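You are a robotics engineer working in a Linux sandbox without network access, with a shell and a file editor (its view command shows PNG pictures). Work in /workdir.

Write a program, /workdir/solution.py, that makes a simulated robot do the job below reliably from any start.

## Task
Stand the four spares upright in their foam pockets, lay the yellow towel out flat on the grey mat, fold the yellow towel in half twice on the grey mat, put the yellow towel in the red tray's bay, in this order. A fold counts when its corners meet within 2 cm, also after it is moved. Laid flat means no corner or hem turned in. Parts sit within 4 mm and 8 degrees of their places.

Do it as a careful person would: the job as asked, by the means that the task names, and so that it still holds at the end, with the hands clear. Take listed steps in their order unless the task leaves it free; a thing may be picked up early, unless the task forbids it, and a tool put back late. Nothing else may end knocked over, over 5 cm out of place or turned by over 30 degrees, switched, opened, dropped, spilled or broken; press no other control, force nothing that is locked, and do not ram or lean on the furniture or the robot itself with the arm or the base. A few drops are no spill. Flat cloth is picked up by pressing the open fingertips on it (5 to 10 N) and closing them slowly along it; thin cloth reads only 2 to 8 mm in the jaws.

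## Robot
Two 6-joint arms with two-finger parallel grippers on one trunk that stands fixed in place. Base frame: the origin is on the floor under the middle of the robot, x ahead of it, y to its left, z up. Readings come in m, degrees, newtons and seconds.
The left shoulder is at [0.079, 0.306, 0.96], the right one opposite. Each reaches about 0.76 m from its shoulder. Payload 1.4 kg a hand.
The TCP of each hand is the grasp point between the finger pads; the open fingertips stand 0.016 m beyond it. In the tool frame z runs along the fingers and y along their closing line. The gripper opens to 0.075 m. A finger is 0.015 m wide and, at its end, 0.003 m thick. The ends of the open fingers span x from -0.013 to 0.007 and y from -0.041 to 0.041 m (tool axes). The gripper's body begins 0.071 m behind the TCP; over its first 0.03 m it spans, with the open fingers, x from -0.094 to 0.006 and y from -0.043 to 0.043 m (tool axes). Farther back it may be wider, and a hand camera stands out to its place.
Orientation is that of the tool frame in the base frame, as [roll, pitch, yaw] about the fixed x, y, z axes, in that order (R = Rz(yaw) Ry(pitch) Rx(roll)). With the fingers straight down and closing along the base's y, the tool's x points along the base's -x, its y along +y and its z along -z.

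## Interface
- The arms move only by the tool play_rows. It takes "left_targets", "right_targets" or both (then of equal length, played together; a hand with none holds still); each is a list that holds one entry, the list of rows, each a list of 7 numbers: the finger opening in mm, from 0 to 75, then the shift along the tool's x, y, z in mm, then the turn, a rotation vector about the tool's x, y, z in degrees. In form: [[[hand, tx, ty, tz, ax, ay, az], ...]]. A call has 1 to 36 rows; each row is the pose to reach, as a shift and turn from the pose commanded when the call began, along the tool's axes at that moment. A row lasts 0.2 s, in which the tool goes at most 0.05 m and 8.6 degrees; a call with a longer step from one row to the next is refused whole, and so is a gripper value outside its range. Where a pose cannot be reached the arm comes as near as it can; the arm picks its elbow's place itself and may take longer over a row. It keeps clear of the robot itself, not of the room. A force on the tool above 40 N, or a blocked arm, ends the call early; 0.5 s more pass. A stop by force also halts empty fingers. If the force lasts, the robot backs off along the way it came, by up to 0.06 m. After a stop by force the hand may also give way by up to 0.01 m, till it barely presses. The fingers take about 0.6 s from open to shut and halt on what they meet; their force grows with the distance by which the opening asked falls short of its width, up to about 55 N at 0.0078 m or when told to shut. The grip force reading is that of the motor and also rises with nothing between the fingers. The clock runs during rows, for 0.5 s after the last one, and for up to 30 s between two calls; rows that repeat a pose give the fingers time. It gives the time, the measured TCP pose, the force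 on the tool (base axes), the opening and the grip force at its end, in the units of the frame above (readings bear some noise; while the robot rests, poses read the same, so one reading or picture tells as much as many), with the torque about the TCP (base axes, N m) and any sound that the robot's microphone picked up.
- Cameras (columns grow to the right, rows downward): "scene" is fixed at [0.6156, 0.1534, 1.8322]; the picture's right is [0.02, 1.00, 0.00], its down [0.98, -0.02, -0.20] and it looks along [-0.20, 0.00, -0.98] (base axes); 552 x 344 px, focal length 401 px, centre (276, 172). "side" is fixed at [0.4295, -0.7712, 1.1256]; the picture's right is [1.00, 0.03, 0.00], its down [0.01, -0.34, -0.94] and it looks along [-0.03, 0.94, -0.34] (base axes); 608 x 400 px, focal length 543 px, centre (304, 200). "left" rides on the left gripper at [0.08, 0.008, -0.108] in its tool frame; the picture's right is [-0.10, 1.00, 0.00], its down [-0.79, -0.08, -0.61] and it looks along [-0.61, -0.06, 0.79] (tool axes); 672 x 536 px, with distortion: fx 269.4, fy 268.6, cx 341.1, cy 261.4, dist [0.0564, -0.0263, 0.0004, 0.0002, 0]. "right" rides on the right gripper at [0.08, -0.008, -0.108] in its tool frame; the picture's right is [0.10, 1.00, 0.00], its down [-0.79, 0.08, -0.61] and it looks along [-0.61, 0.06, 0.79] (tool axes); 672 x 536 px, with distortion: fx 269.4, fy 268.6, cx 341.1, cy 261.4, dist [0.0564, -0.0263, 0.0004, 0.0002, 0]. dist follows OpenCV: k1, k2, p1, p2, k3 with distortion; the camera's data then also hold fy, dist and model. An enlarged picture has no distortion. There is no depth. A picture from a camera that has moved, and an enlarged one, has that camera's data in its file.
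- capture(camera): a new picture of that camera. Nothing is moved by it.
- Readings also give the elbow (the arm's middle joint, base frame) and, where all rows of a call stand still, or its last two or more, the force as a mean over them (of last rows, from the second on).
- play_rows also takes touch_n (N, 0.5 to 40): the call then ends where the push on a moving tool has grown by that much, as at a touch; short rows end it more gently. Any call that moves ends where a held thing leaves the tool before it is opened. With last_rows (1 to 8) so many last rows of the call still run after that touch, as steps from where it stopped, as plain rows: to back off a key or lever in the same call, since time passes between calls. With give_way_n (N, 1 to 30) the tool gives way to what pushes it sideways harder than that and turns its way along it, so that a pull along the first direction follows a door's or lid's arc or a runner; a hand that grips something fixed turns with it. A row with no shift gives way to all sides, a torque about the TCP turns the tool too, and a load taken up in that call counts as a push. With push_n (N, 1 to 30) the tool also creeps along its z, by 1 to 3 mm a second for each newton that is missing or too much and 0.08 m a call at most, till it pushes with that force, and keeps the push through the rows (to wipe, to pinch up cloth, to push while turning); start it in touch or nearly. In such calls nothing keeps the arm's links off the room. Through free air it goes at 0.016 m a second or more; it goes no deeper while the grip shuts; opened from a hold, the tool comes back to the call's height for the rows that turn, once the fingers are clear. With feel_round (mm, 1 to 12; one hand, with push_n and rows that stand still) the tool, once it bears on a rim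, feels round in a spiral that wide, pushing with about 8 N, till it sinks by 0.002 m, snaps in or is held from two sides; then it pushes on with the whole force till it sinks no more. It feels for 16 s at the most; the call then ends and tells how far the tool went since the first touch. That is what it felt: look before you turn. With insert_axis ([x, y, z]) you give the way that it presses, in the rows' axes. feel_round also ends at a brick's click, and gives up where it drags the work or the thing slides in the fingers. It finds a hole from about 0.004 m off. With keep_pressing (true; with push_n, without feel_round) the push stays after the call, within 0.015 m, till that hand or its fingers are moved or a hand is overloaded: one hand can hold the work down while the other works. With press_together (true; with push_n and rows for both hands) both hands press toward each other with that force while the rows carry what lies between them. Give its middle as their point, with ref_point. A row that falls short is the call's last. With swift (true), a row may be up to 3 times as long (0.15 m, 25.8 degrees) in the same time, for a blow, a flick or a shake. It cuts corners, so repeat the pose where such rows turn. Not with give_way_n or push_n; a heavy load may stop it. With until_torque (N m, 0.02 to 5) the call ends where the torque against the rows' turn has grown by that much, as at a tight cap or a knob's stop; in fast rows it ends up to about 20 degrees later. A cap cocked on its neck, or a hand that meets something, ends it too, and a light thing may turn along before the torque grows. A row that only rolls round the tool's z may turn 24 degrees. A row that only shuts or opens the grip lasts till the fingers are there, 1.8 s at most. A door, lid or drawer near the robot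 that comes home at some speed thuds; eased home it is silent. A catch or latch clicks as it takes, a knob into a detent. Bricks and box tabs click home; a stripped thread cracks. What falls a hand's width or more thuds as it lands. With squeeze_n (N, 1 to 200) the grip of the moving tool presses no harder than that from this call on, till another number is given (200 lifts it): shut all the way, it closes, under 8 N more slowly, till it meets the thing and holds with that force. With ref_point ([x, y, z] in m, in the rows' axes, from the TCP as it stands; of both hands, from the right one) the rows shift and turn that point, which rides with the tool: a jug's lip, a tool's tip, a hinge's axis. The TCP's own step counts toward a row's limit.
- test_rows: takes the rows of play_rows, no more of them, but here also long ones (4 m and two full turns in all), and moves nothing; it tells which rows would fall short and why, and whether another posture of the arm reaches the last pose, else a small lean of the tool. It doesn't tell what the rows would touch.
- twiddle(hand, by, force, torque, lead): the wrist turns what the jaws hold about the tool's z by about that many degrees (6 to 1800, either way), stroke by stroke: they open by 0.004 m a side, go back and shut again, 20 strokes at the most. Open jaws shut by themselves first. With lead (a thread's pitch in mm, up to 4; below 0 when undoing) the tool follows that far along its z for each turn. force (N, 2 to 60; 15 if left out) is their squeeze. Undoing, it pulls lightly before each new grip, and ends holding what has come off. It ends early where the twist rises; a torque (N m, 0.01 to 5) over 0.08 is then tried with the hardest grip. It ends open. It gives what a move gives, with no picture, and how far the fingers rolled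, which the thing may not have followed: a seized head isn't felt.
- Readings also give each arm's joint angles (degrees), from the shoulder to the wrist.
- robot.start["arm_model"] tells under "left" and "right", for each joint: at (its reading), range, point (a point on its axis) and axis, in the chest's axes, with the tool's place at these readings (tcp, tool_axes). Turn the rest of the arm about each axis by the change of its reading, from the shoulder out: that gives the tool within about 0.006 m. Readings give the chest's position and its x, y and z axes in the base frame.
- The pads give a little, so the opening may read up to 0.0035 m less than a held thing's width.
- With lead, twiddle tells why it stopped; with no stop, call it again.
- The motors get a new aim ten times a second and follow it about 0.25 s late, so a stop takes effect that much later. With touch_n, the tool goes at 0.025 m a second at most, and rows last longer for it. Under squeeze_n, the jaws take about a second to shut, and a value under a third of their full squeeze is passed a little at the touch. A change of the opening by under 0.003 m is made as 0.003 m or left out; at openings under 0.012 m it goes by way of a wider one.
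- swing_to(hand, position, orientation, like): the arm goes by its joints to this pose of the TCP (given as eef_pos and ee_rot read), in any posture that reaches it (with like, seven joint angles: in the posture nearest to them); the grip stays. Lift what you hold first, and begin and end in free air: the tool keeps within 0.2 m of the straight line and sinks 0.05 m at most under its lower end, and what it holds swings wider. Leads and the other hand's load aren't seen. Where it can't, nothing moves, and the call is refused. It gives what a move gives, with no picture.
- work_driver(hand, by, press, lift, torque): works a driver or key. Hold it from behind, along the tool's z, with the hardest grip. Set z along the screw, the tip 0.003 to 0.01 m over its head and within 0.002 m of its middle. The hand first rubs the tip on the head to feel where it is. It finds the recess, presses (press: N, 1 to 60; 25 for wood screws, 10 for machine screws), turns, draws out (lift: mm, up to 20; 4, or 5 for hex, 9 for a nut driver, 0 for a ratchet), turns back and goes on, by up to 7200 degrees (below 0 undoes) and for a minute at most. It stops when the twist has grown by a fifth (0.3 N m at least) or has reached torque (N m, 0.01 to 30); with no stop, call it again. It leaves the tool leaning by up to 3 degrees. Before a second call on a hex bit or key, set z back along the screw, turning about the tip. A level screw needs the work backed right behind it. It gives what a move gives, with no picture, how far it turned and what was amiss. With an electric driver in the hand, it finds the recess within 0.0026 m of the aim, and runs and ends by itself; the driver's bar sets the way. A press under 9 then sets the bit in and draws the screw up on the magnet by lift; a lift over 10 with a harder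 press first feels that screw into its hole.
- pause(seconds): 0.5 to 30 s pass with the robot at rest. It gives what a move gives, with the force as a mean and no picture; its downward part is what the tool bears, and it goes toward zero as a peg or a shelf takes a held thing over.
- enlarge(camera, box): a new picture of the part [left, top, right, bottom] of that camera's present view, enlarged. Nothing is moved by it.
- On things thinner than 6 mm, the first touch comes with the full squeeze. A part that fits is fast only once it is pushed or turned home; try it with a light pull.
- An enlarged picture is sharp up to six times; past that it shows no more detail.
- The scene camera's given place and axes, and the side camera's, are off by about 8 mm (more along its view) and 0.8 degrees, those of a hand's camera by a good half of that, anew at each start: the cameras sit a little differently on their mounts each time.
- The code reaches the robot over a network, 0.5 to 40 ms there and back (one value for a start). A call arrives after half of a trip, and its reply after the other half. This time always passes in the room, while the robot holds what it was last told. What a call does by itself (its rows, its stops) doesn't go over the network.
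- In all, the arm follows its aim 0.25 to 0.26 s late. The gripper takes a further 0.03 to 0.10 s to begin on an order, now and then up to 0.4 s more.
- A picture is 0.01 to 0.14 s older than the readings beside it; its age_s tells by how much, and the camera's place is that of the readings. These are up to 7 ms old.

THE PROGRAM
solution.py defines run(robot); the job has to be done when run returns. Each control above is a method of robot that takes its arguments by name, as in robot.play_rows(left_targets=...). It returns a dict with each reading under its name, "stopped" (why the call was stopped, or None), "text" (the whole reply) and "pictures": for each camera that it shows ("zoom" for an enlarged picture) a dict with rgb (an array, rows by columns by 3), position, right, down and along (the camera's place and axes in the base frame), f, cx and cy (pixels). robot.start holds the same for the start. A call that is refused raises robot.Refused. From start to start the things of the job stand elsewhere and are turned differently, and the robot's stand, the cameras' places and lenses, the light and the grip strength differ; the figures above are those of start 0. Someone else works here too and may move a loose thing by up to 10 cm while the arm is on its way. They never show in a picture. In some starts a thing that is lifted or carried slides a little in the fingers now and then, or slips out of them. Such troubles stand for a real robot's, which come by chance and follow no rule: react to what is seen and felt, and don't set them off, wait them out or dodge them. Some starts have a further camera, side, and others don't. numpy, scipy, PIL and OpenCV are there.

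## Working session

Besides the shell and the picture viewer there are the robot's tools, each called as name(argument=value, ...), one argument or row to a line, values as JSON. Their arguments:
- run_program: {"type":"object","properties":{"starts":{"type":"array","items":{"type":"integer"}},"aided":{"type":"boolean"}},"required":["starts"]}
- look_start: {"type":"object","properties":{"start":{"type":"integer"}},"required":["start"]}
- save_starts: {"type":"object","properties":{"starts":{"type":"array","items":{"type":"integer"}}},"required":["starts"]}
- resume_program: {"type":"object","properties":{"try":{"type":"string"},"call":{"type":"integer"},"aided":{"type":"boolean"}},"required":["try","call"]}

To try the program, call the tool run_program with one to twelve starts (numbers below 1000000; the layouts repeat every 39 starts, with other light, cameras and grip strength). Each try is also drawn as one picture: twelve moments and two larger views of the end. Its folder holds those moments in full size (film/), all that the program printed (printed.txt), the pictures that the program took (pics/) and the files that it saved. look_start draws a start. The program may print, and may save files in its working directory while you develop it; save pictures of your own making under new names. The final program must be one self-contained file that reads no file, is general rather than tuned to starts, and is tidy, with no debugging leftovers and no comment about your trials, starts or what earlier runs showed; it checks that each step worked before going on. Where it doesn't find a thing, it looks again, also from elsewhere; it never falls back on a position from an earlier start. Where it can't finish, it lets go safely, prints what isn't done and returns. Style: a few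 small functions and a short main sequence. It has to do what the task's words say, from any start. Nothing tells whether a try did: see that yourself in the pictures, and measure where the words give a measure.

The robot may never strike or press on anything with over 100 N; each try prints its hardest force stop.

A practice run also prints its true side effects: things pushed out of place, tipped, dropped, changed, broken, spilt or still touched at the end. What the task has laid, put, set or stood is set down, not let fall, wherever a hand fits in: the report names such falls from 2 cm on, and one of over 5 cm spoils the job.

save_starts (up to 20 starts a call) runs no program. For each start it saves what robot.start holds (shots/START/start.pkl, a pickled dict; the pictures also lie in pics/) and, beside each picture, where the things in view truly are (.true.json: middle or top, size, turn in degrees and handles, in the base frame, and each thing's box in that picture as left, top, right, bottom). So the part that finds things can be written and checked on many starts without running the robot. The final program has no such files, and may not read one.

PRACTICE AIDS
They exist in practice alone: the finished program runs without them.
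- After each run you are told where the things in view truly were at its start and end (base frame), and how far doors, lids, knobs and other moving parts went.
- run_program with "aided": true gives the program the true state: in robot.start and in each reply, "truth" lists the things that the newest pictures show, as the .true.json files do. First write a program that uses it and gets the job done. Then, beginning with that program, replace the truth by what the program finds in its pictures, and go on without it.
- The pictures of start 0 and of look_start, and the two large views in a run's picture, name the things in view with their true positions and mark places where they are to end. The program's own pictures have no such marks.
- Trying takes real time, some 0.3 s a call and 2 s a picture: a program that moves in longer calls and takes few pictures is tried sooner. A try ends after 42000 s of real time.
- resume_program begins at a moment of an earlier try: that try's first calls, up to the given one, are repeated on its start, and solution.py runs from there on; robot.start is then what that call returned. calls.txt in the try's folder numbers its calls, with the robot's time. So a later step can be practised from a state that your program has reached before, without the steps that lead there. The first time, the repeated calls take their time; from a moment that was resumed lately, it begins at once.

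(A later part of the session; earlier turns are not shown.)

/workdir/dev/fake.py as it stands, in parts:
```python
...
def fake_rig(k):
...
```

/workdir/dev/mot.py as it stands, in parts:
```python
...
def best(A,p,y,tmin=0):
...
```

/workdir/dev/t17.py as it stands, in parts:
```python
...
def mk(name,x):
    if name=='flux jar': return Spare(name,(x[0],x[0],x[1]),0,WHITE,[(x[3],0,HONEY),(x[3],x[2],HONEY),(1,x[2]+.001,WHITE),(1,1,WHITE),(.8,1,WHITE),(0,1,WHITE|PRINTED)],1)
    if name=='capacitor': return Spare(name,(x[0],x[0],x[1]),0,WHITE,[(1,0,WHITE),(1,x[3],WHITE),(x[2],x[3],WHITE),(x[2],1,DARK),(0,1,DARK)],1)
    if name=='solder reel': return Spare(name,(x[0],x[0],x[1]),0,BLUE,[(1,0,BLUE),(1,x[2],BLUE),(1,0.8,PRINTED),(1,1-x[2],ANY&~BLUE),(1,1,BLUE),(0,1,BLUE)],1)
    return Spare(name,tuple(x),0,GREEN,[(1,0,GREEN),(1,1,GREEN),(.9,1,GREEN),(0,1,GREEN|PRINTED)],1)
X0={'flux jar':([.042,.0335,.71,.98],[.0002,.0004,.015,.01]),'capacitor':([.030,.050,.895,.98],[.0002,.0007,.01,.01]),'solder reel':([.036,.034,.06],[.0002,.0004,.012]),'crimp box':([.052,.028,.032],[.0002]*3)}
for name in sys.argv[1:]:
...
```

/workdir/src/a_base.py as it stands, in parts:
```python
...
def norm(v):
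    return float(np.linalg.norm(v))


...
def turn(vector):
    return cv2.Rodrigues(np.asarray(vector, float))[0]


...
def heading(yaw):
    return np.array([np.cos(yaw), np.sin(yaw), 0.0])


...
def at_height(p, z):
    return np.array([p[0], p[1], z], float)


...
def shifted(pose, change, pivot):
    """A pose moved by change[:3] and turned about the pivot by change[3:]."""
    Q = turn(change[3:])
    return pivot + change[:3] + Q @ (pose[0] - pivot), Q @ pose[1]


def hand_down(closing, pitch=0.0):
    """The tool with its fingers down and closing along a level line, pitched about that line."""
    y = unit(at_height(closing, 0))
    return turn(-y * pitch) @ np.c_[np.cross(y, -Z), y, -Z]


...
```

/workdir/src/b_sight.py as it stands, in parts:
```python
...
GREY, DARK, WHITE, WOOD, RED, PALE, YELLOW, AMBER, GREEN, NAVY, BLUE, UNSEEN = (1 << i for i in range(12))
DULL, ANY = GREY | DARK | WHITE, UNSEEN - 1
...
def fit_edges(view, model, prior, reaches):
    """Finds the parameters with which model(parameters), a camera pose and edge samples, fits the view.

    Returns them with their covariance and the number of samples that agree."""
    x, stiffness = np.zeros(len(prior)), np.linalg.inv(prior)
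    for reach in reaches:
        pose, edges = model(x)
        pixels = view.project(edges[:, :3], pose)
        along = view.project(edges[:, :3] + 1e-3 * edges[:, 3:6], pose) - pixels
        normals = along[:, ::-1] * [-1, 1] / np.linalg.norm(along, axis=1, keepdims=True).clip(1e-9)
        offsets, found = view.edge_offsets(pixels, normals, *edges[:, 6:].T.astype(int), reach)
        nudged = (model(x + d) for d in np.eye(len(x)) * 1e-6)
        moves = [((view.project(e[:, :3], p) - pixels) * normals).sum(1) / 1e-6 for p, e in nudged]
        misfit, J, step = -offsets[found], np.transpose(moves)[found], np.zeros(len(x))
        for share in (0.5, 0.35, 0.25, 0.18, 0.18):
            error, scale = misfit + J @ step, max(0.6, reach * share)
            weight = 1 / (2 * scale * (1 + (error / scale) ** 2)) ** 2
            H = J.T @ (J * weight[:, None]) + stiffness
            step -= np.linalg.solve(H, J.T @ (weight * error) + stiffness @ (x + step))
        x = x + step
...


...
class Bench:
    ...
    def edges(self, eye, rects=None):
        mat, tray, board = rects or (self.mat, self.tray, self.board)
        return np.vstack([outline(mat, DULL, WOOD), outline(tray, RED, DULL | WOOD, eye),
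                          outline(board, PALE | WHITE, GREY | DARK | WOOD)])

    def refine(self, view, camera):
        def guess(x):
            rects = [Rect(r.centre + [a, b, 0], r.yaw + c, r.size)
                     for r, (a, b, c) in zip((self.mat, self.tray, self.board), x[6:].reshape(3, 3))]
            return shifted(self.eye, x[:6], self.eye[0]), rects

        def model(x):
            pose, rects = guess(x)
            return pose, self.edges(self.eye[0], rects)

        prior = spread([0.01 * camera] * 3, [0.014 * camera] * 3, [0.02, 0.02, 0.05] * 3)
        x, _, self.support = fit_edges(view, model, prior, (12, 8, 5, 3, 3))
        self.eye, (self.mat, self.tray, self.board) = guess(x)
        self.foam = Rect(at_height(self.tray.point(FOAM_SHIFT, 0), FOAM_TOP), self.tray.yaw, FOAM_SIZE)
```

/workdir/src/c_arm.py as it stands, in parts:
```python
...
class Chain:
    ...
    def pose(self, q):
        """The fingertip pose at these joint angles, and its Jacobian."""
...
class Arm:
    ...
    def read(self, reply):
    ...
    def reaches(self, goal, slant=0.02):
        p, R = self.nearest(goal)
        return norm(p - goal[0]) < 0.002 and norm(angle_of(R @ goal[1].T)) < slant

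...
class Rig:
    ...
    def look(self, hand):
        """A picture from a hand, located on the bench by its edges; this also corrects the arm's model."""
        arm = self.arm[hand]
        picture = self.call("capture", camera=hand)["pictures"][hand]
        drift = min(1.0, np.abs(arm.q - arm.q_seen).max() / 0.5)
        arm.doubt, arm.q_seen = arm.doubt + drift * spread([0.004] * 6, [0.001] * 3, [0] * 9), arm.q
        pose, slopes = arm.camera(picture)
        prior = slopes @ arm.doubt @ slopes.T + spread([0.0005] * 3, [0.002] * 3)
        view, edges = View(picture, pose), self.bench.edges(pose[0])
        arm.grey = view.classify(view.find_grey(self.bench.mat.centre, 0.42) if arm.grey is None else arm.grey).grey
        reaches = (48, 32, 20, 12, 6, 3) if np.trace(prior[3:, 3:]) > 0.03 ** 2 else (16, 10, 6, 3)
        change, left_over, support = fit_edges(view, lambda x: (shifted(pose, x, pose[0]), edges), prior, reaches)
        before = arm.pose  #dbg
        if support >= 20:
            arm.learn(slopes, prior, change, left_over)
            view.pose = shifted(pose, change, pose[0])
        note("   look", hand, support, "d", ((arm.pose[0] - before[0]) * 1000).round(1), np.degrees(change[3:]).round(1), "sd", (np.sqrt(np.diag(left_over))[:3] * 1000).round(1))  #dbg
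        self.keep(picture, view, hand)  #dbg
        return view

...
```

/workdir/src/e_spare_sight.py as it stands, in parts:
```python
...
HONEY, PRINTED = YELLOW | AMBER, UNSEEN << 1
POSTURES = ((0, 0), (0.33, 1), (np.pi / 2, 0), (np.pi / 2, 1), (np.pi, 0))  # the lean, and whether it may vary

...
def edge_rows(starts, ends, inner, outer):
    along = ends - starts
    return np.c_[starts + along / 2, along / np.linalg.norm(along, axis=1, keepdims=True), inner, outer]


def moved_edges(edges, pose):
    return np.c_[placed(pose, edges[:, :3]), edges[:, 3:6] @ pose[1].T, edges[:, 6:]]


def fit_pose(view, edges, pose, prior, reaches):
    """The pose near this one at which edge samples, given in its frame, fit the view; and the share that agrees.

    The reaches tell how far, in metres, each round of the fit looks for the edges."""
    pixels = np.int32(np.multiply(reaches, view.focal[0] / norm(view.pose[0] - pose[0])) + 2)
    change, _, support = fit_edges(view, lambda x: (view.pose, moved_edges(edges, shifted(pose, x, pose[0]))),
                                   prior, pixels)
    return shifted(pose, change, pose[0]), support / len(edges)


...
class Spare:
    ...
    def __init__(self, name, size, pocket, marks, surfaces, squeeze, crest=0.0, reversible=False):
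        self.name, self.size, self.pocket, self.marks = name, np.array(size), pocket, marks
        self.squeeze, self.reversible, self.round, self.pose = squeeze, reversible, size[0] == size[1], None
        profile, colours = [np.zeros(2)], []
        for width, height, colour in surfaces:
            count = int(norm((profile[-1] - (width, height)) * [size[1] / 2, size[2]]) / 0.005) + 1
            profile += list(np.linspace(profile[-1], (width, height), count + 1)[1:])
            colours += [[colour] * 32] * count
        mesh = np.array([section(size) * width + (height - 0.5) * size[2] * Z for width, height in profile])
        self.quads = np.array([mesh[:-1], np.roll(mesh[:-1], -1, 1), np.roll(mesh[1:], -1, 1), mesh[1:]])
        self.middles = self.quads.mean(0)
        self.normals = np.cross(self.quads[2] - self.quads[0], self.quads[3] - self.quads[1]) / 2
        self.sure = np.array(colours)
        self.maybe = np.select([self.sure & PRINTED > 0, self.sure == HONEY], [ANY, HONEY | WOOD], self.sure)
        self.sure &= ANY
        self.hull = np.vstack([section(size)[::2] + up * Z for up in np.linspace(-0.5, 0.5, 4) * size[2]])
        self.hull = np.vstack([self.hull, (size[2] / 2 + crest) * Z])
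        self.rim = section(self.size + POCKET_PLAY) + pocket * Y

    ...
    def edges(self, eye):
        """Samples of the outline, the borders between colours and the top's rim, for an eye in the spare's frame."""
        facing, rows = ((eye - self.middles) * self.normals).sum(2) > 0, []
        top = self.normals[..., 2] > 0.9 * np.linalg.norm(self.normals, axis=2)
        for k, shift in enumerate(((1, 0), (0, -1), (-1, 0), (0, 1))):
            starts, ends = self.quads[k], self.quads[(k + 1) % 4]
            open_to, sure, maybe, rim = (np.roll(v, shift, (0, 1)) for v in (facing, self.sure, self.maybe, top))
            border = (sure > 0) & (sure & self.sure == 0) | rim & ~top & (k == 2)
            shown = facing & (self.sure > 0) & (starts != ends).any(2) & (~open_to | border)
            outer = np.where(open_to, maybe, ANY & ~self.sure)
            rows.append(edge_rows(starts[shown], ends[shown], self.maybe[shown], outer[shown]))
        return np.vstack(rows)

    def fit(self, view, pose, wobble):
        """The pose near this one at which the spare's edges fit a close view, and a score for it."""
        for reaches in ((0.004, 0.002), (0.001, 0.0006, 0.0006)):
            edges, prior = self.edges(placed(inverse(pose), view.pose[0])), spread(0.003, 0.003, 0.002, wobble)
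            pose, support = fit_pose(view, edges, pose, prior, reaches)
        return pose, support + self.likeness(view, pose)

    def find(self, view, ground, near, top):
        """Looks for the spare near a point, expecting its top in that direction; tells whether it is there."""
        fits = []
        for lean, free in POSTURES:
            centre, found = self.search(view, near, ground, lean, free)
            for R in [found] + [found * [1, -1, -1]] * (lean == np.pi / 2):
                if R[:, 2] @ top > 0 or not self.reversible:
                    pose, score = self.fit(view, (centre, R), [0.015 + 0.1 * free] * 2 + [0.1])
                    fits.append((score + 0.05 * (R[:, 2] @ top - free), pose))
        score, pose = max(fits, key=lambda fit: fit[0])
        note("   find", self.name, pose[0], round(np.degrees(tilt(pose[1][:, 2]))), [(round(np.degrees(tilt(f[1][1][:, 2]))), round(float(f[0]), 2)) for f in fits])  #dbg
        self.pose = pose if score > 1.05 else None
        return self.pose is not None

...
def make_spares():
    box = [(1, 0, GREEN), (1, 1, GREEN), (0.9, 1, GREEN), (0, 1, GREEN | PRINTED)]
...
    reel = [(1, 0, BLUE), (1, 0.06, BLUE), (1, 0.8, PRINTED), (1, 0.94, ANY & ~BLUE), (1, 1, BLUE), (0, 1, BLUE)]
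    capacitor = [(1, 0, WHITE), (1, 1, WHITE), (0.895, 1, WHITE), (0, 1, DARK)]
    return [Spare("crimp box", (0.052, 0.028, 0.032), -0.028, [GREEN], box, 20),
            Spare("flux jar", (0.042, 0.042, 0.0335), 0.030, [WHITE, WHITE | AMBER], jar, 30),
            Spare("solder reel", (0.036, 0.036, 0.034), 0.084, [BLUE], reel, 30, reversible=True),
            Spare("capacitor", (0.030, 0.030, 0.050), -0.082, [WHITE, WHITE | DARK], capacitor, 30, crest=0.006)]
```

View /workdir/v/a.png

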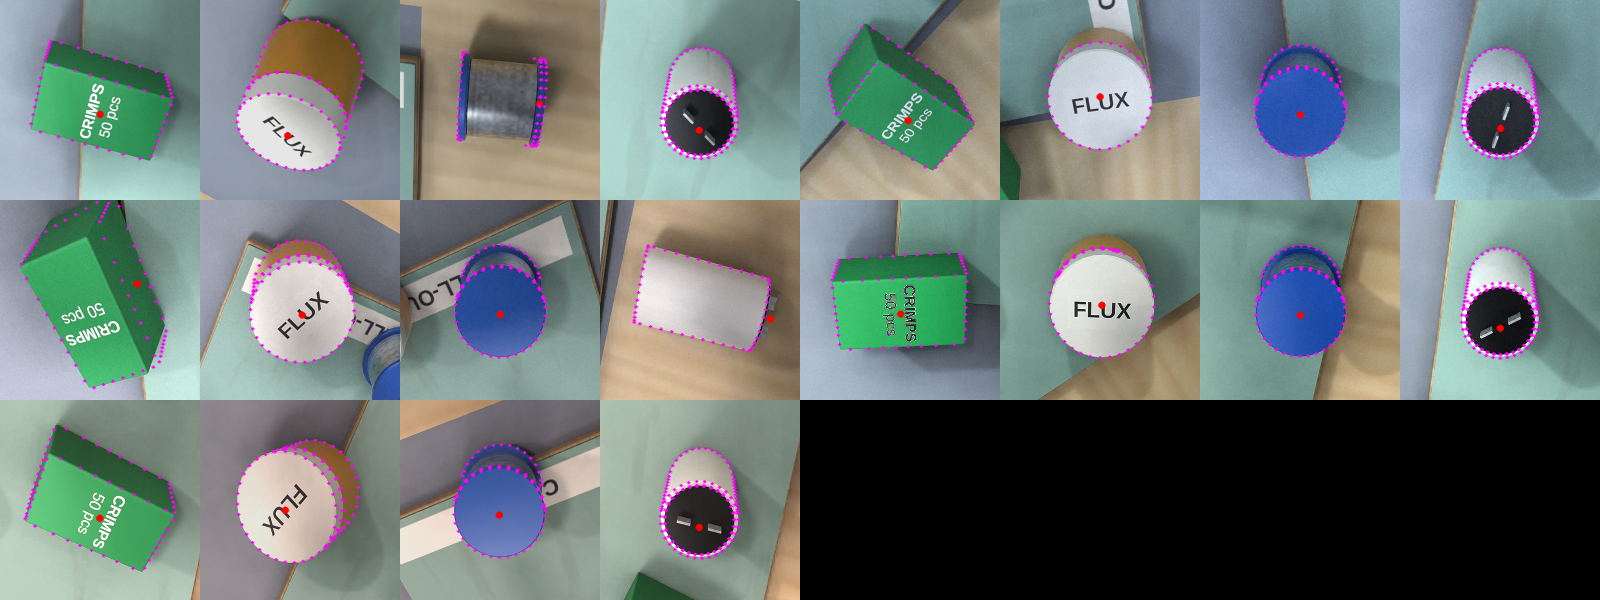

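```bash
cd /workdir; python3 dev/t17.py capacitor "flux jar"
```

```text
capacitor [0.03  0.05  0.895 0.98 ] 0.762 [3.5, 2.4, 4.5, 4.2, 4.5, 2.8, 3.2, 5.1, 5.0, 3.1, -1.9, 4.4] 3.4
capacitor [0.0305 0.0507 0.895  1.    ] 0.415 [0.3, -0.9, 1.1, 0.9, 1.5, -2.5, -0.3, 1.8, -0.8, -1.5, -3.9, 1.2] -0.26
flux jar [0.042  0.0335 0.71   0.98  ] 0.427 [1.8, 0.6, 0.2, 1.1, 0.4] 0.82
flux jar [0.0423 0.0331 0.71   0.99  ] 0.244 [0.7, -0.4, -0.9, -0.0, -0.8] -0.28
```

View /workdir/v/a.png

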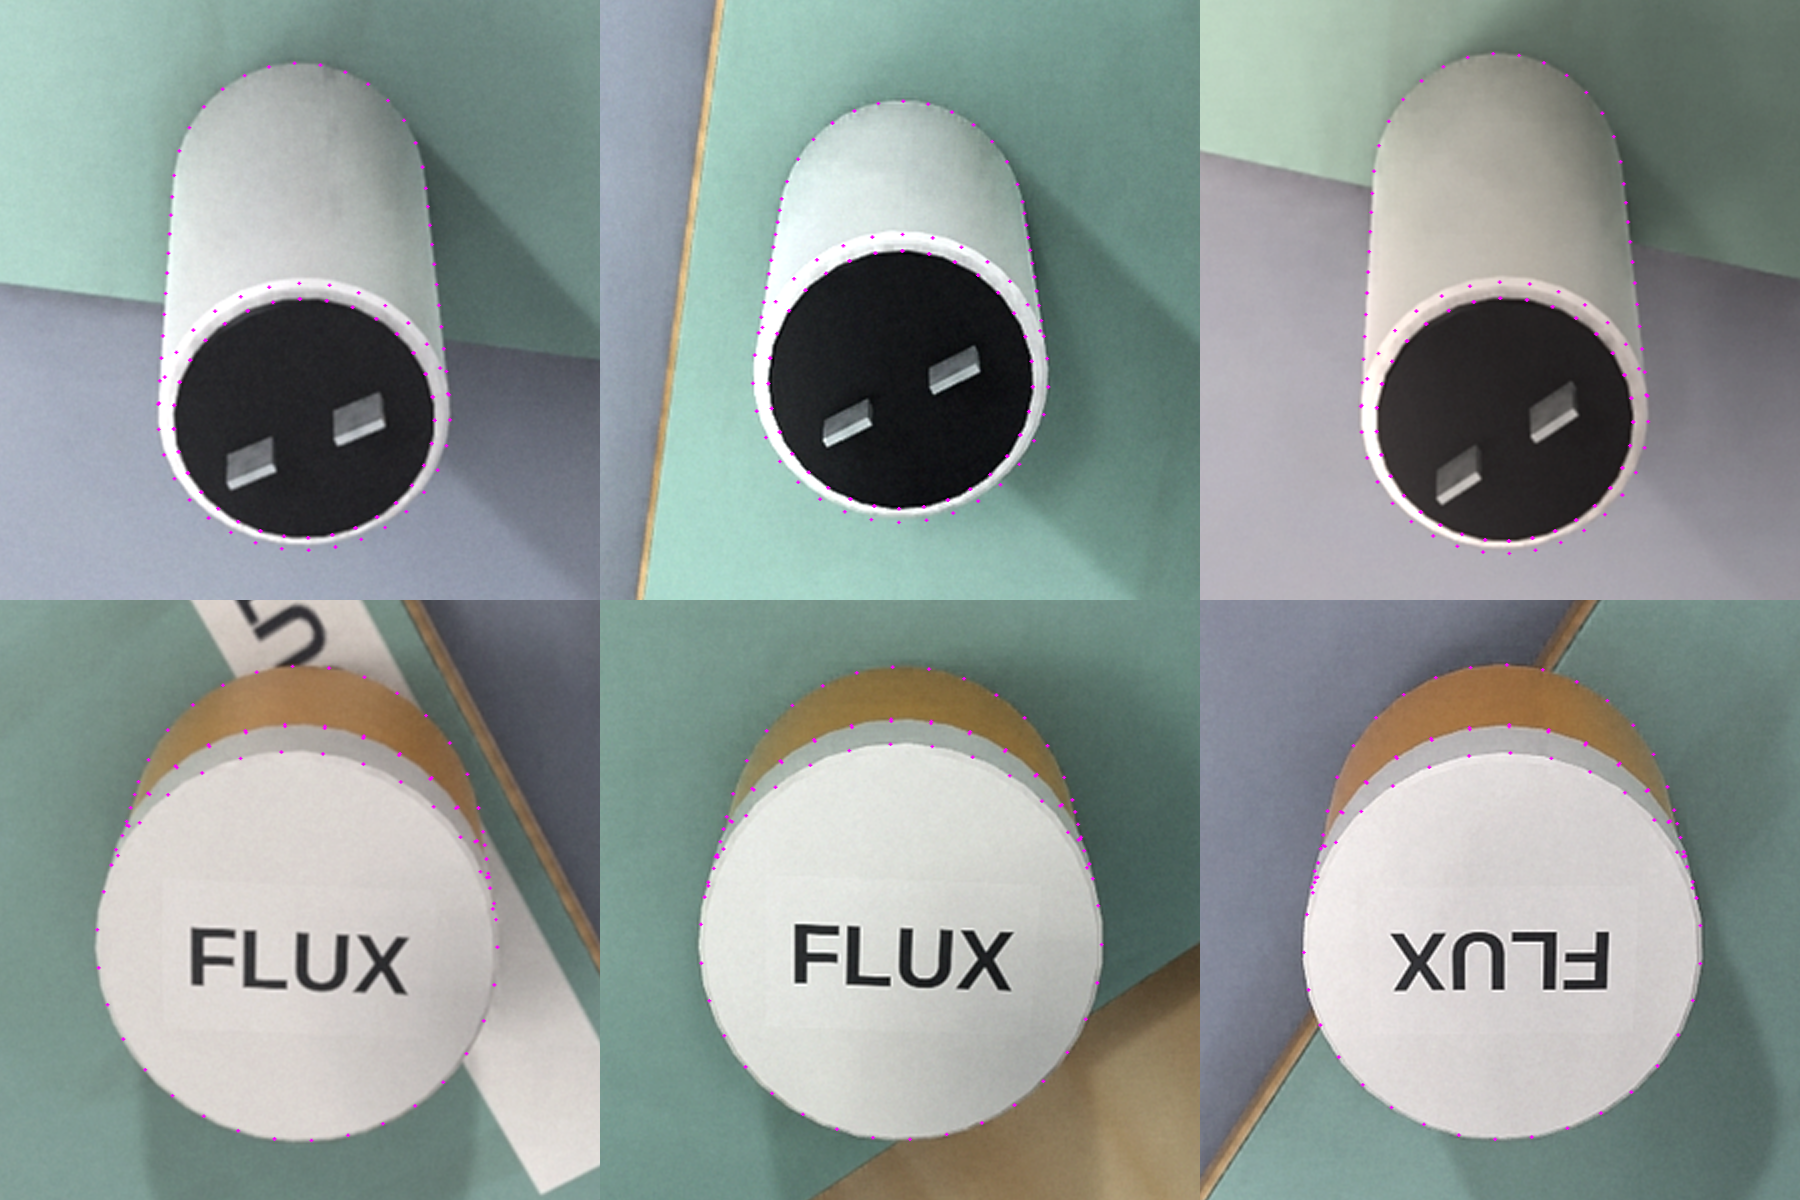

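```bash
cd /workdir; python3 - <<'E'
def sub(f,a,b,n=1):
    s=open(f).read(); assert s.count(a)>=1,(f,a); open(f,'w').write(s.replace(a,b,n))
f='src/b_sight.py'
sub(f,"    return x, np.linalg.inv(H), int((np.abs(misfit + J @ step) < 0.4 * reach).sum())","    return x, np.linalg.inv(H), np.flatnonzero(found)[np.abs(misfit + J @ step) < 0.4 * reach]")
sub(f,"Returns them with their covariance and the number of samples that agree.","Returns them with their covariance and the indices of the samples that agree.")
sub(f,"        x, _, self.support = fit_edges(view, model, prior, (12, 8, 5, 3, 3))\n        self.eye, (self.mat, self.tray, self.board) = guess(x)","        self.eye, (self.mat, self.tray, self.board) = guess(fit_edges(view, model, prior, (12, 8, 5, 3, 3))[0])")
f='src/c_arm.py'
sub(f,"change, left_over, support = fit_edges","change, left_over, agreeing = fit_edges"); sub(f,"if support >= 20:","if len(agreeing) >= 20:"); sub(f,'hand, support, "d"','hand, len(agreeing), "d"')
f='src/e_spare_sight.py'
sub(f,'''    along = ends - starts
    return np.c_[starts + along / 2, along / np.linalg.norm(along, axis=1, keepdims=True), inner, outer]''','''    return np.c_[(starts + ends) / 2, ends - starts, inner, outer]''')
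sub(f,'''    pixels = np.int32(np.multiply(reaches, view.focal[0] / norm(view.pose[0] - pose[0])) + 2)
    change, _, support = fit_edges(view, lambda x: (view.pose, moved_edges(edges, shifted(pose, x, pose[0]))),
                                   prior, pixels)
    return shifted(pose, change, pose[0]), support / len(edges)''','''    def model(x):
        return view.pose, moved_edges(edges, shifted(pose, x, pose[0]))

    sight = (pose[0] - view.pose[0]) @ pose[1]
    change, _, agreeing = fit_edges(view, model, prior, np.int32(np.multiply(reaches, view.focal[0] / norm(sight)) + 2))
    lengths = np.linalg.norm(np.cross(edges[:, 3:6], sight), axis=1)
    return shifted(pose, change, pose[0]), lengths[agreeing].sum() / lengths.sum()''')
sub(f,'''            shown = facing & (self.sure > 0) & (starts != ends).any(2) & (~open_to | border)
            outer = np.where(open_to, maybe, ANY & ~self.sure)
''','''            outer = np.where(open_to, maybe, ANY & ~self.sure & ~self.vivid)
            shown = facing & (self.sure > 0) & (starts != ends).any(2) & (~open_to | border) & (outer > 0)
''')
sub(f,"        self.sure &= ANY\n","        self.sure &= ANY\n        self.vivid = self.sure[0, 0] & ~DULL\n")
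sub(f,"POSTURES = ((0, 0), (0.33, 1), (np.pi / 2, 0), (np.pi / 2, 1), (np.pi, 0))  # the lean, and whether it may vary","POSTURES = ((0, 0), (0.26, 1), (0.4, 1), (np.pi / 2, 0), (np.pi / 2, 1), (np.pi, 0))  # lean, and whether it may vary")
sub(f,"for reaches in ((0.004, 0.002), (0.001, 0.0006, 0.0006)):","for reaches in ((0.005, 0.004), (0.003, 0.002), (0.001, 0.0006, 0.0006)):")
sub(f,"capacitor = [(1, 0, WHITE), (1, 1, WHITE), (0.895, 1, WHITE), (0, 1, DARK)]","capacitor = [(1, 0, WHITE), (1, 0.965, WHITE), (0.895, 1, WHITE), (0, 1, DARK)]")
sub('dev/t17.py',"[(1,0,WHITE),(1,x[3],WHITE),(x[2],x[3],WHITE),(x[2],1,DARK),(0,1,DARK)]","[(x[4],0,WHITE),(x[4],.9,WHITE),(1,x[3],WHITE),(x[2],1,WHITE),(0,1,DARK)]")
sub('dev/t17.py',"([.030,.050,.895,.98],[.0002,.0007,.01,.01])","([.0306,.0505,.89,.965,.98],[.0002,.0007,.01,.01,.007])")
E
python3 dev/t17.py capacitor;  python3 dev/t16.py 22 14 13 9 17 3 16 21| cut -c1-170
```

```text
capacitor [0.0306 0.0505 0.89   0.965  0.98  ] 0.378 [1.7, 0.2, 2.3, 2.3, 2.7, 0.5, 1.1, 3.0, 0.8, 0.8, -2.0, 2.5] 1.33
capacitor [0.0306 0.0505 0.89   0.97   0.994 ] 0.24 [1.0, -0.4, 1.9, 1.6, 2.1, 0.2, 0.5, 2.4, 0.4, 0.3, -2.4, 1.8] 0.78
22 crimp  T 0 [2, 2] scene [-0.8 -0.7 -0.5] 0 1.94 | near [-1.8 -1.   1.9] 0.2 0.22s [(0,1.98),(0,1.88),(180,1.76),(84,1.55)]
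22 flux j T17 [4, 338, 328, 330, 516] scene [ 0.  -0.8 -0.1] 16 1.73 | near [-0.   0.4 -0.3] 16.3 0.26s [(16,1.8),(16,1.79),(0,1.06),(90,0.44)]
22 solder T90 [5, 6, 297] scene [-0.8 -0.7  1.7] 86 1.1 | near [-0.3 -0.5  0.3] 90.1 0.21s [(90,1.44),(91,1.41),(57,-0.12),(0,-0.45)]
22 capaci T 0 [4, 59, 57, 356, 57, 365] scene [-1.1 -0.6 -0.1] 1 2.02 | near [-0.3 -0.6  5. ] 0.3 0.26s [(0,2.05),(0,1.96),(0,1.96),(180,0.95)]
14 crimp  T16 [2, 14] scene [ 0.1 -0.2  1.8] 16 1.77 | near [-1.2  0.7  0.3] 15.3 0.21s [(15,1.92),(15,1.89),(1,1.39),(180,1.25)]
14 flux j T 0 [2, 7] scene [ 0.4  1.4 -0.9] 0 1.77 | near [0.4 6.8 4.8] 27.2 0.25s [(27,1.96),(29,1.75),(1,1.74),(68,1.09)]
14 solder T 0 [0, 417, 249, 323, 315, 0] scene [-0.1  1.6 -0.3] 0 1.86 | near [-1.   1.  -0.4] 0.2 0.20s [(0,1.73),(21,1.53),(21,1.45),(57,1.13)]
14 capaci T 0 [4, 235, 346, 4] scene [0.2 0.4 0.4] 0 1.96 | near [-1.9 -0.5  3.6] 0.1 0.24s [(0,2.03),(0,1.98),(0,1.98),(180,0.87)]
13 crimp  T18 [4, 2] scene [ 0.1  0.5 -0.5] 18 1.9 | near [-1.6 -0.9  1.2] 17.7 0.20s [(18,1.95),(18,1.92),(102,1.43),(77,1.43)]
13 flux j T 0 [192, 2, 256, 337, 269, 1] scene [-0.2  0.5 -0.1] 0 1.67 | near [ 1.   7.2 -1.3] 0.4 0.26s [(0,1.7),(0,1.69),(23,1.34),(56,0.61)]
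13 solder T 0 [0] scene [0.  0.1 0. ] 1 1.65 | near [ 0.1 -0.4  0.1] 0.3 0.21s [(0,1.85),(21,1.53),(20,1.45),(44,1.41)]
13 capaci T90 [2, 236, 270, 251, 266, 248] scene [0.2 0.6 0.6] 90 1.93 | near [-2.2  1.6  2.9] 89.7 0.25s [(90,1.95),(89,1.92),(89,1.84),(89,1.82)]
9 crimp  T 0 [2, 2] scene [-0.5  0.2 -0.8] 1 1.92 | near [-1.7 -0.2  0.2] 0.5 0.19s [(1,1.93),(179,1.87),(7,1.69),(20,1.18)]
9 flux j T 0 [1, 159, 376, 245, 157] scene [-0.8 -0.3  0.1] 1 1.74 | near [-0.9 -0.9  0.5] 0.9 0.24s [(1,1.74),(1,1.72),(1,1.71),(68,0.74)]
9 solder T 0 [2, 266, 304, 381, 289, 367] scene [-1.2 -0.1  0.1] 1 1.8 | near [-0.6 -1.4 -1.1] 0.6 0.21s [(1,1.81),(23,1.33),(23,1.25),(51,1.18)]
9 capaci T 0 [4, 195, 418, 229, 199, 417] scene [-0.4 -0.  -0.3] 0 2.04 | near [-2.3 -0.6  2.9] 0.3 0.25s [(0,1.98),(0,1.93),(0,1.9),(180,0.81)]
17 crimp  T 0 [0, 1] scene [-0.5 -0.5 -0.6] 1 1.61 | near [-3.6 -0.4  2.1] 0.3 0.20s [(0,1.98),(180,1.83),(84,1.63),(96,1.48)]
17 flux j T20 [4, 170, 208] scene [-0.6 -0.5  0.3] 20 1.73 | near [-2.6  0.1  1.4] 19.8 0.25s [(20,1.71),(20,1.69),(0,1.16),(48,0.79)]
17 solder T 0 [1] scene [-1.4 -0.5  2.4] 4 1.71 | near [-0.4 -1.8 -1.4] 0.2 0.21s [(0,1.71),(21,1.33),(21,1.33),(53,1.27)]
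17 capaci T 0 [4, 128, 115] scene [-1.1 -0.3  0.1] 0 1.99 | near [-5.2  0.1  5.6] 0.0 0.25s [(0,2.05),(0,1.96),(0,1.93),(180,0.87)]
3 crimp  T 0 [2, 2] scene [-0.2 -0.6 -0.1] 0 1.97 | near [ 0.4 -1.1  0.3] 0.2 0.22s [(0,1.98),(0,1.93),(180,1.77),(83,1.65)]
3 flux j T 0 [1, 83, 377, 334, 344] scene [-0.6 -0.6 -0.2] 0 1.75 | near [-0.6 -1.1  0.8] 0.4 0.27s [(0,1.77),(0,1.76),(0,1.74),(60,0.8)]
3 solder T 0 [0, 252, 196, 195] scene [-1.1  0.5 -0.5] 1 1.79 | near [ 0.6  0.6 -1.6] 1.3 0.23s [(1,1.78),(1,1.71),(55,1.48),(13,1.09)]
3 capaci T90 [6, 228, 422, 337, 353, 373] scene [-0.5 -0.8  0.5] 90 1.64 | near [-2.3 -1.4  3.4] 89.5 0.26s [(90,2.0),(89,1.95),(90,1.9),(89,1.86)]
16 crimp  T 0 [3, 4, 4] scene [0.6 1.6 0.6] 1 1.96 | near [1.1 1.8 2.2] 0.6 0.20s [(1,1.96),(1,1.91),(1,1.87),(179,1.75)]
16 flux j T17 [6, 243, 120, 247] scene [0.7 3.  0.9] 16 1.83 | near [2.  1.4 2. ] 16.9 0.24s [(17,1.75),(17,1.72),(0,1.1),(68,1.07)]
16 solder T 0 [2, 143] scene [ 1.5  1.5 -0.5] 2 1.77 | near [0.4 1.8 2.1] 0.4 0.21s [(0,1.72),(52,1.48),(25,1.28),(27,1.16)]
16 capaci T 0 [4, 400, 309, 439, 308, 417] scene [1.7 0.4 0.1] 1 1.87 | near [ 0.8 -0.3  4.7] 0.3 0.25s [(0,1.91),(0,1.9),(0,1.87),(179,0.99)]
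21 crimp  T 0 [1, 1] scene [0.4 0.2 1.2] 0 1.87 | near [ 1.6  1.  -1.1] 0.4 0.20s [(0,1.97),(0,1.95),(179,1.87),(80,1.71)]
21 flux j T 0 [1, 507, 187, 390, 457, 187] scene [-0.1 -0.  -0.5] 0 1.84 | near [-0.5  1.4  0.1] 0.4 0.23s [(0,1.75),(0,1.74),(24,1.64),(59,0.66)]
21 solder T 0 [1] scene [-0.8  0.  -0.3] 1 1.78 | near [-0.4 -0.2 -0.7] 0.4 0.23s [(0,1.81),(0,1.74),(46,1.49),(23,1.28)]
21 capaci T90 [294, 4, 233, 266, 6, 233] scene [-0.1 -0.1  1.2] 90 1.97 | near [ 1.4  1.  -0.4] 88.0 0.27s [(88,1.56),(90,1.54),(90,1.25),(90,1.12)]
```

```bash
cd /workdir; python3 - <<'E'
def sub(f,a,b,n=1):
    s=open(f).read(); assert s.count(a)>=1,(f,a); open(f,'w').write(s.replace(a,b,n))
f='src/e_spare_sight.py'
sub(f,"capacitor = [(1, 0, WHITE), (1, 0.965, WHITE), (0.895, 1, WHITE), (0, 1, DARK)]","capacitor = [(1.02, 0, WHITE), (1.02, 0.98, WHITE), (0.91, 1.01, WHITE), (0, 1.01, DARK)]")
sub(f,"jar = [(0.98, 0, HONEY), (0.98, 0.71, HONEY), (1, 0.711, WHITE), (1, 1, WHITE), (0.8, 1, WHITE), (0, 1, WHITE | PRINTED)]","jar = [(1, 0, HONEY), (1, 0.705, HONEY), (1.005, 1, WHITE), (0.8, 1, WHITE), (0, 1, WHITE | PRINTED)]")
sub(f,"(0.042, 0.042, 0.0335)","(0.042, 0.042, 0.0333)")
sub(f,'''                    fits.append((score + 0.05 * (R[:, 2] @ top - free), pose))''','''                    change = norm(pose[1][:, 2] - top)
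                    fits.append((score - 0.05 * free - 0.02 * change - min(0.1, 0.3 * change), pose))''')
sub(f,"score > 1.05","score > 0.85")
E
python3 dev/t16.py 22 14 13 9 17 3 16 21| cut -c1-170 | grep -E "flux|capa|T90"; python3 - <<'E'
exec(open('/workdir/dev/fake.py').read())
rig=fake_rig(6); a=rig.arm['left']; t=time.time()
for i in range(50): a.reaches((np.array([.4,.4,.76+i*.001]),hand_down(Y)))
print((time.time()-t)/50); t=time.time()
for i in range(50): a.reaches((np.array([.8,.4,.76+i*.001]),hand_down(Y)))
print((time.time()-t)/50)
print(a.stated.points,a.stated.axes,a.stated.tip,np.degrees(a.stated.range),np.degrees(a.stated.home))
# inward / sideways tilt map
for r in (.25,.3,.35,.4,.45,.5):
    row=[]
    for az in range(0,181,15):
        d=heading(np.radians(az)); best=[]
        for cam in (1,-1):
            ok=[t for t in range(0,61,5) if a.reaches((at_height(a.base+r*X,.765),turn(np.cross(d,Z)*np.radians(t))@hand_down(np.cross(Z,d)*cam)))]
            best.append(max(ok) if ok else -1)
        row.append('%2d/%2d'%tuple(best))
    print(r,' '.join(row))
E
```

```text
22 flux j T17 [4, 334, 327, 333, 518] scene [ 0.3 -0.7 -0.9] 15 1.58 | near [ 0.6  0.6 -0.9] 17.2 0.23s [(17,1.62),(17,1.62),(0,0.89),(90,0.27)]
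22 solder T90 [5, 6, 297] scene [-0.8 -0.7  1.7] 86 0.93 | near [-0.3 -0.5  0.3] 90.1 0.21s [(90,1.36),(91,1.34),(57,-0.25),(0,-0.58)]
22 capaci T 0 [4, 67, 53, 360, 54, 362] scene [-1.5 -0.4 -2.3] 1 1.83 | near [ 1.  -0.4  1.3] 0.4 0.25s [(0,1.97),(0,1.93),(0,1.89),(180,0.89)]
14 flux j T 0 [2, 8] scene [ 0.3  2.  -1.2] 1 1.72 | near [-0.7  2.3  2.3] 1.7 0.24s [(2,1.76),(24,1.62),(25,1.61),(69,0.85)]
14 capaci T 0 [4, 237, 346, 4] scene [ 0.6  1.7 -2.3] 0 1.78 | near [-0.7 -0.2 -0.1] 0.1 0.25s [(0,1.96),(0,1.94),(0,1.86),(180,0.74)]
13 flux j T 0 [190, 2, 257, 337, 256, 1] scene [-0.7  0.5 -0.8] 1 1.52 | near [ 1.6  7.6 -2.6] 0.8 0.24s [(1,1.66),(1,1.61),(1,1.58),(56,0.47)]
13 capaci T90 [2, 230, 272, 251, 192, 267] scene [-0.1  0.5 -0.9] 89 1.73 | near [-1.4  1.7  0.2] 88.9 0.25s [(89,1.91),(90,1.89),(89,1.77),(89,1.7)]
9 flux j T 0 [1, 157, 376, 237, 161] scene [-0.6  0.  -0.6] 1 1.5 | near [-0.5 -0.4 -0.7] 1.3 0.23s [(1,1.76),(1,1.73),(20,1.6),(68,0.64)]
9 capaci T 0 [4, 199, 421, 225, 195, 421] scene [-0.2  0.3 -2.3] 1 1.8 | near [-1.  -0.3 -1.1] 0.3 0.24s [(0,1.94),(0,1.88),(0,1.84),(179,0.73)]
17 flux j T20 [4, 174, 211] scene [-0.5 -0.9 -0.8] 20 1.68 | near [-2.1  0.1  0.4] 19.5 0.23s [(19,1.76),(20,1.74),(0,1.04),(54,0.51)]
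17 capaci T 0 [4, 133, 117] scene [-1.  -0.2 -2.3] 1 1.88 | near [-4.1  0.3  1.9] 0.1 0.27s [(0,1.95),(0,1.91),(0,1.91),(180,0.76)]
3 flux j T 0 [0, 86, 362, 334, 339] scene [-0.8 -0.2 -1.2] 1 1.56 | near [ 0.1 -0.8 -0.2] 0.7 0.27s [(1,1.85),(1,1.8),(1,1.77),(61,0.54)]
3 capaci T90 [6, 228, 421, 337, 350, 375] scene [-0.5  5.   3.6] 85 1.53 | near [-1.7  4.7  0.2] 89.5 0.26s [(90,1.92),(89,1.9),(89,1.8),(89,1.77)]
16 flux j T17 [6, 241, 249] scene [ 1.   4.2 -1. ] 17 1.79 | near [2.3 2.1 0.7] 16.7 0.26s [(17,1.89),(17,1.86),(0,0.98),(66,0.97)]
16 capaci T 0 [4, 402, 308, 434, 308, 417] scene [ 2.3  1.3 -1.7] 1 1.71 | near [2.4 0.1 1.2] 0.4 0.28s [(0,1.85),(0,1.81),(0,1.81),(180,0.85)]
21 flux j T 0 [2, 507, 192, 389, 458, 184] scene [-0.4  0.6 -1. ] 1 1.7 | near [ 0.1  1.9 -1.3] 0.8 0.26s [(1,1.76),(1,1.76),(1,1.75),(58,0.49)]
21 capaci T90 [294, 3, 234, 266, 16, 234] scene [-0.2  0.7 -0.6] 90 1.78 | near [ 0.8  0.4 -0.8] 90.0 0.26s [(90,1.47),(87,1.35),(90,1.02),(88,0.93)]
0.0012740564346313476
0.011871337890625
[[0.06   0.3    0.919 ]
 [0.0704 0.3171 0.9599]
 [0.0735 0.3222 1.2238]
 [0.2022 0.5354 1.264 ]
 [0.2225 0.569  1.1898]
 [0.2018 0.5352 1.1547]] [[ 0.      0.     -1.    ]
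 [-0.8559  0.5171  0.    ]
 [-0.8559  0.5171  0.    ]
 [-0.8559  0.5171  0.    ]
 [ 0.5171  0.8559 -0.0035]
 [ 0.008  -0.0007  1.    ]] (array([0.1567, 0.5348, 1.008 ]), array([[-0.9999, -0.0108, -0.008 ],
       [-0.0108,  0.9999,  0.0007],
       [ 0.008 ,  0.0008, -1.    ]])) [[-148.  -88.    2.  -88.    2. -118.]
 [ 173.  118.  175.   88.  178.  118.]] [-58.86   1.3   93.31  85.59  90.42 -58.24]
0.25 40/-1 40/-1 50/-1 60/60 60/60 55/60 40/60 25/60  5/60 -1/55 -1/50 -1/45 -1/45
0.3 50/-1 55/-1 60/-1 60/60 60/60 60/60 45/60 25/60  5/50 -1/45 -1/40 -1/35 -1/35
0.35 60/-1 60/-1 60/-1 60/-1 60/60 60/60 45/60 25/55  0/45 -1/35 -1/30 -1/25 -1/25
0.4 60/-1 60/-1 60/-1 60/-1 60/60 60/60 50/60 30/45  0/35 -1/25 -1/20 -1/15 -1/15
0.45 60/-1 60/-1 60/-1 60/-1 60/60 60/60 55/55 30/35  0/20 -1/10 -1/10 -1/ 5 -1/ 5
0.5 60/-1 60/-1 60/-1 60/-1 60/60 60/60 50/35 25/10 -1/ 0 -1/-1 -1/-1 -1/-1 -1/-1
```

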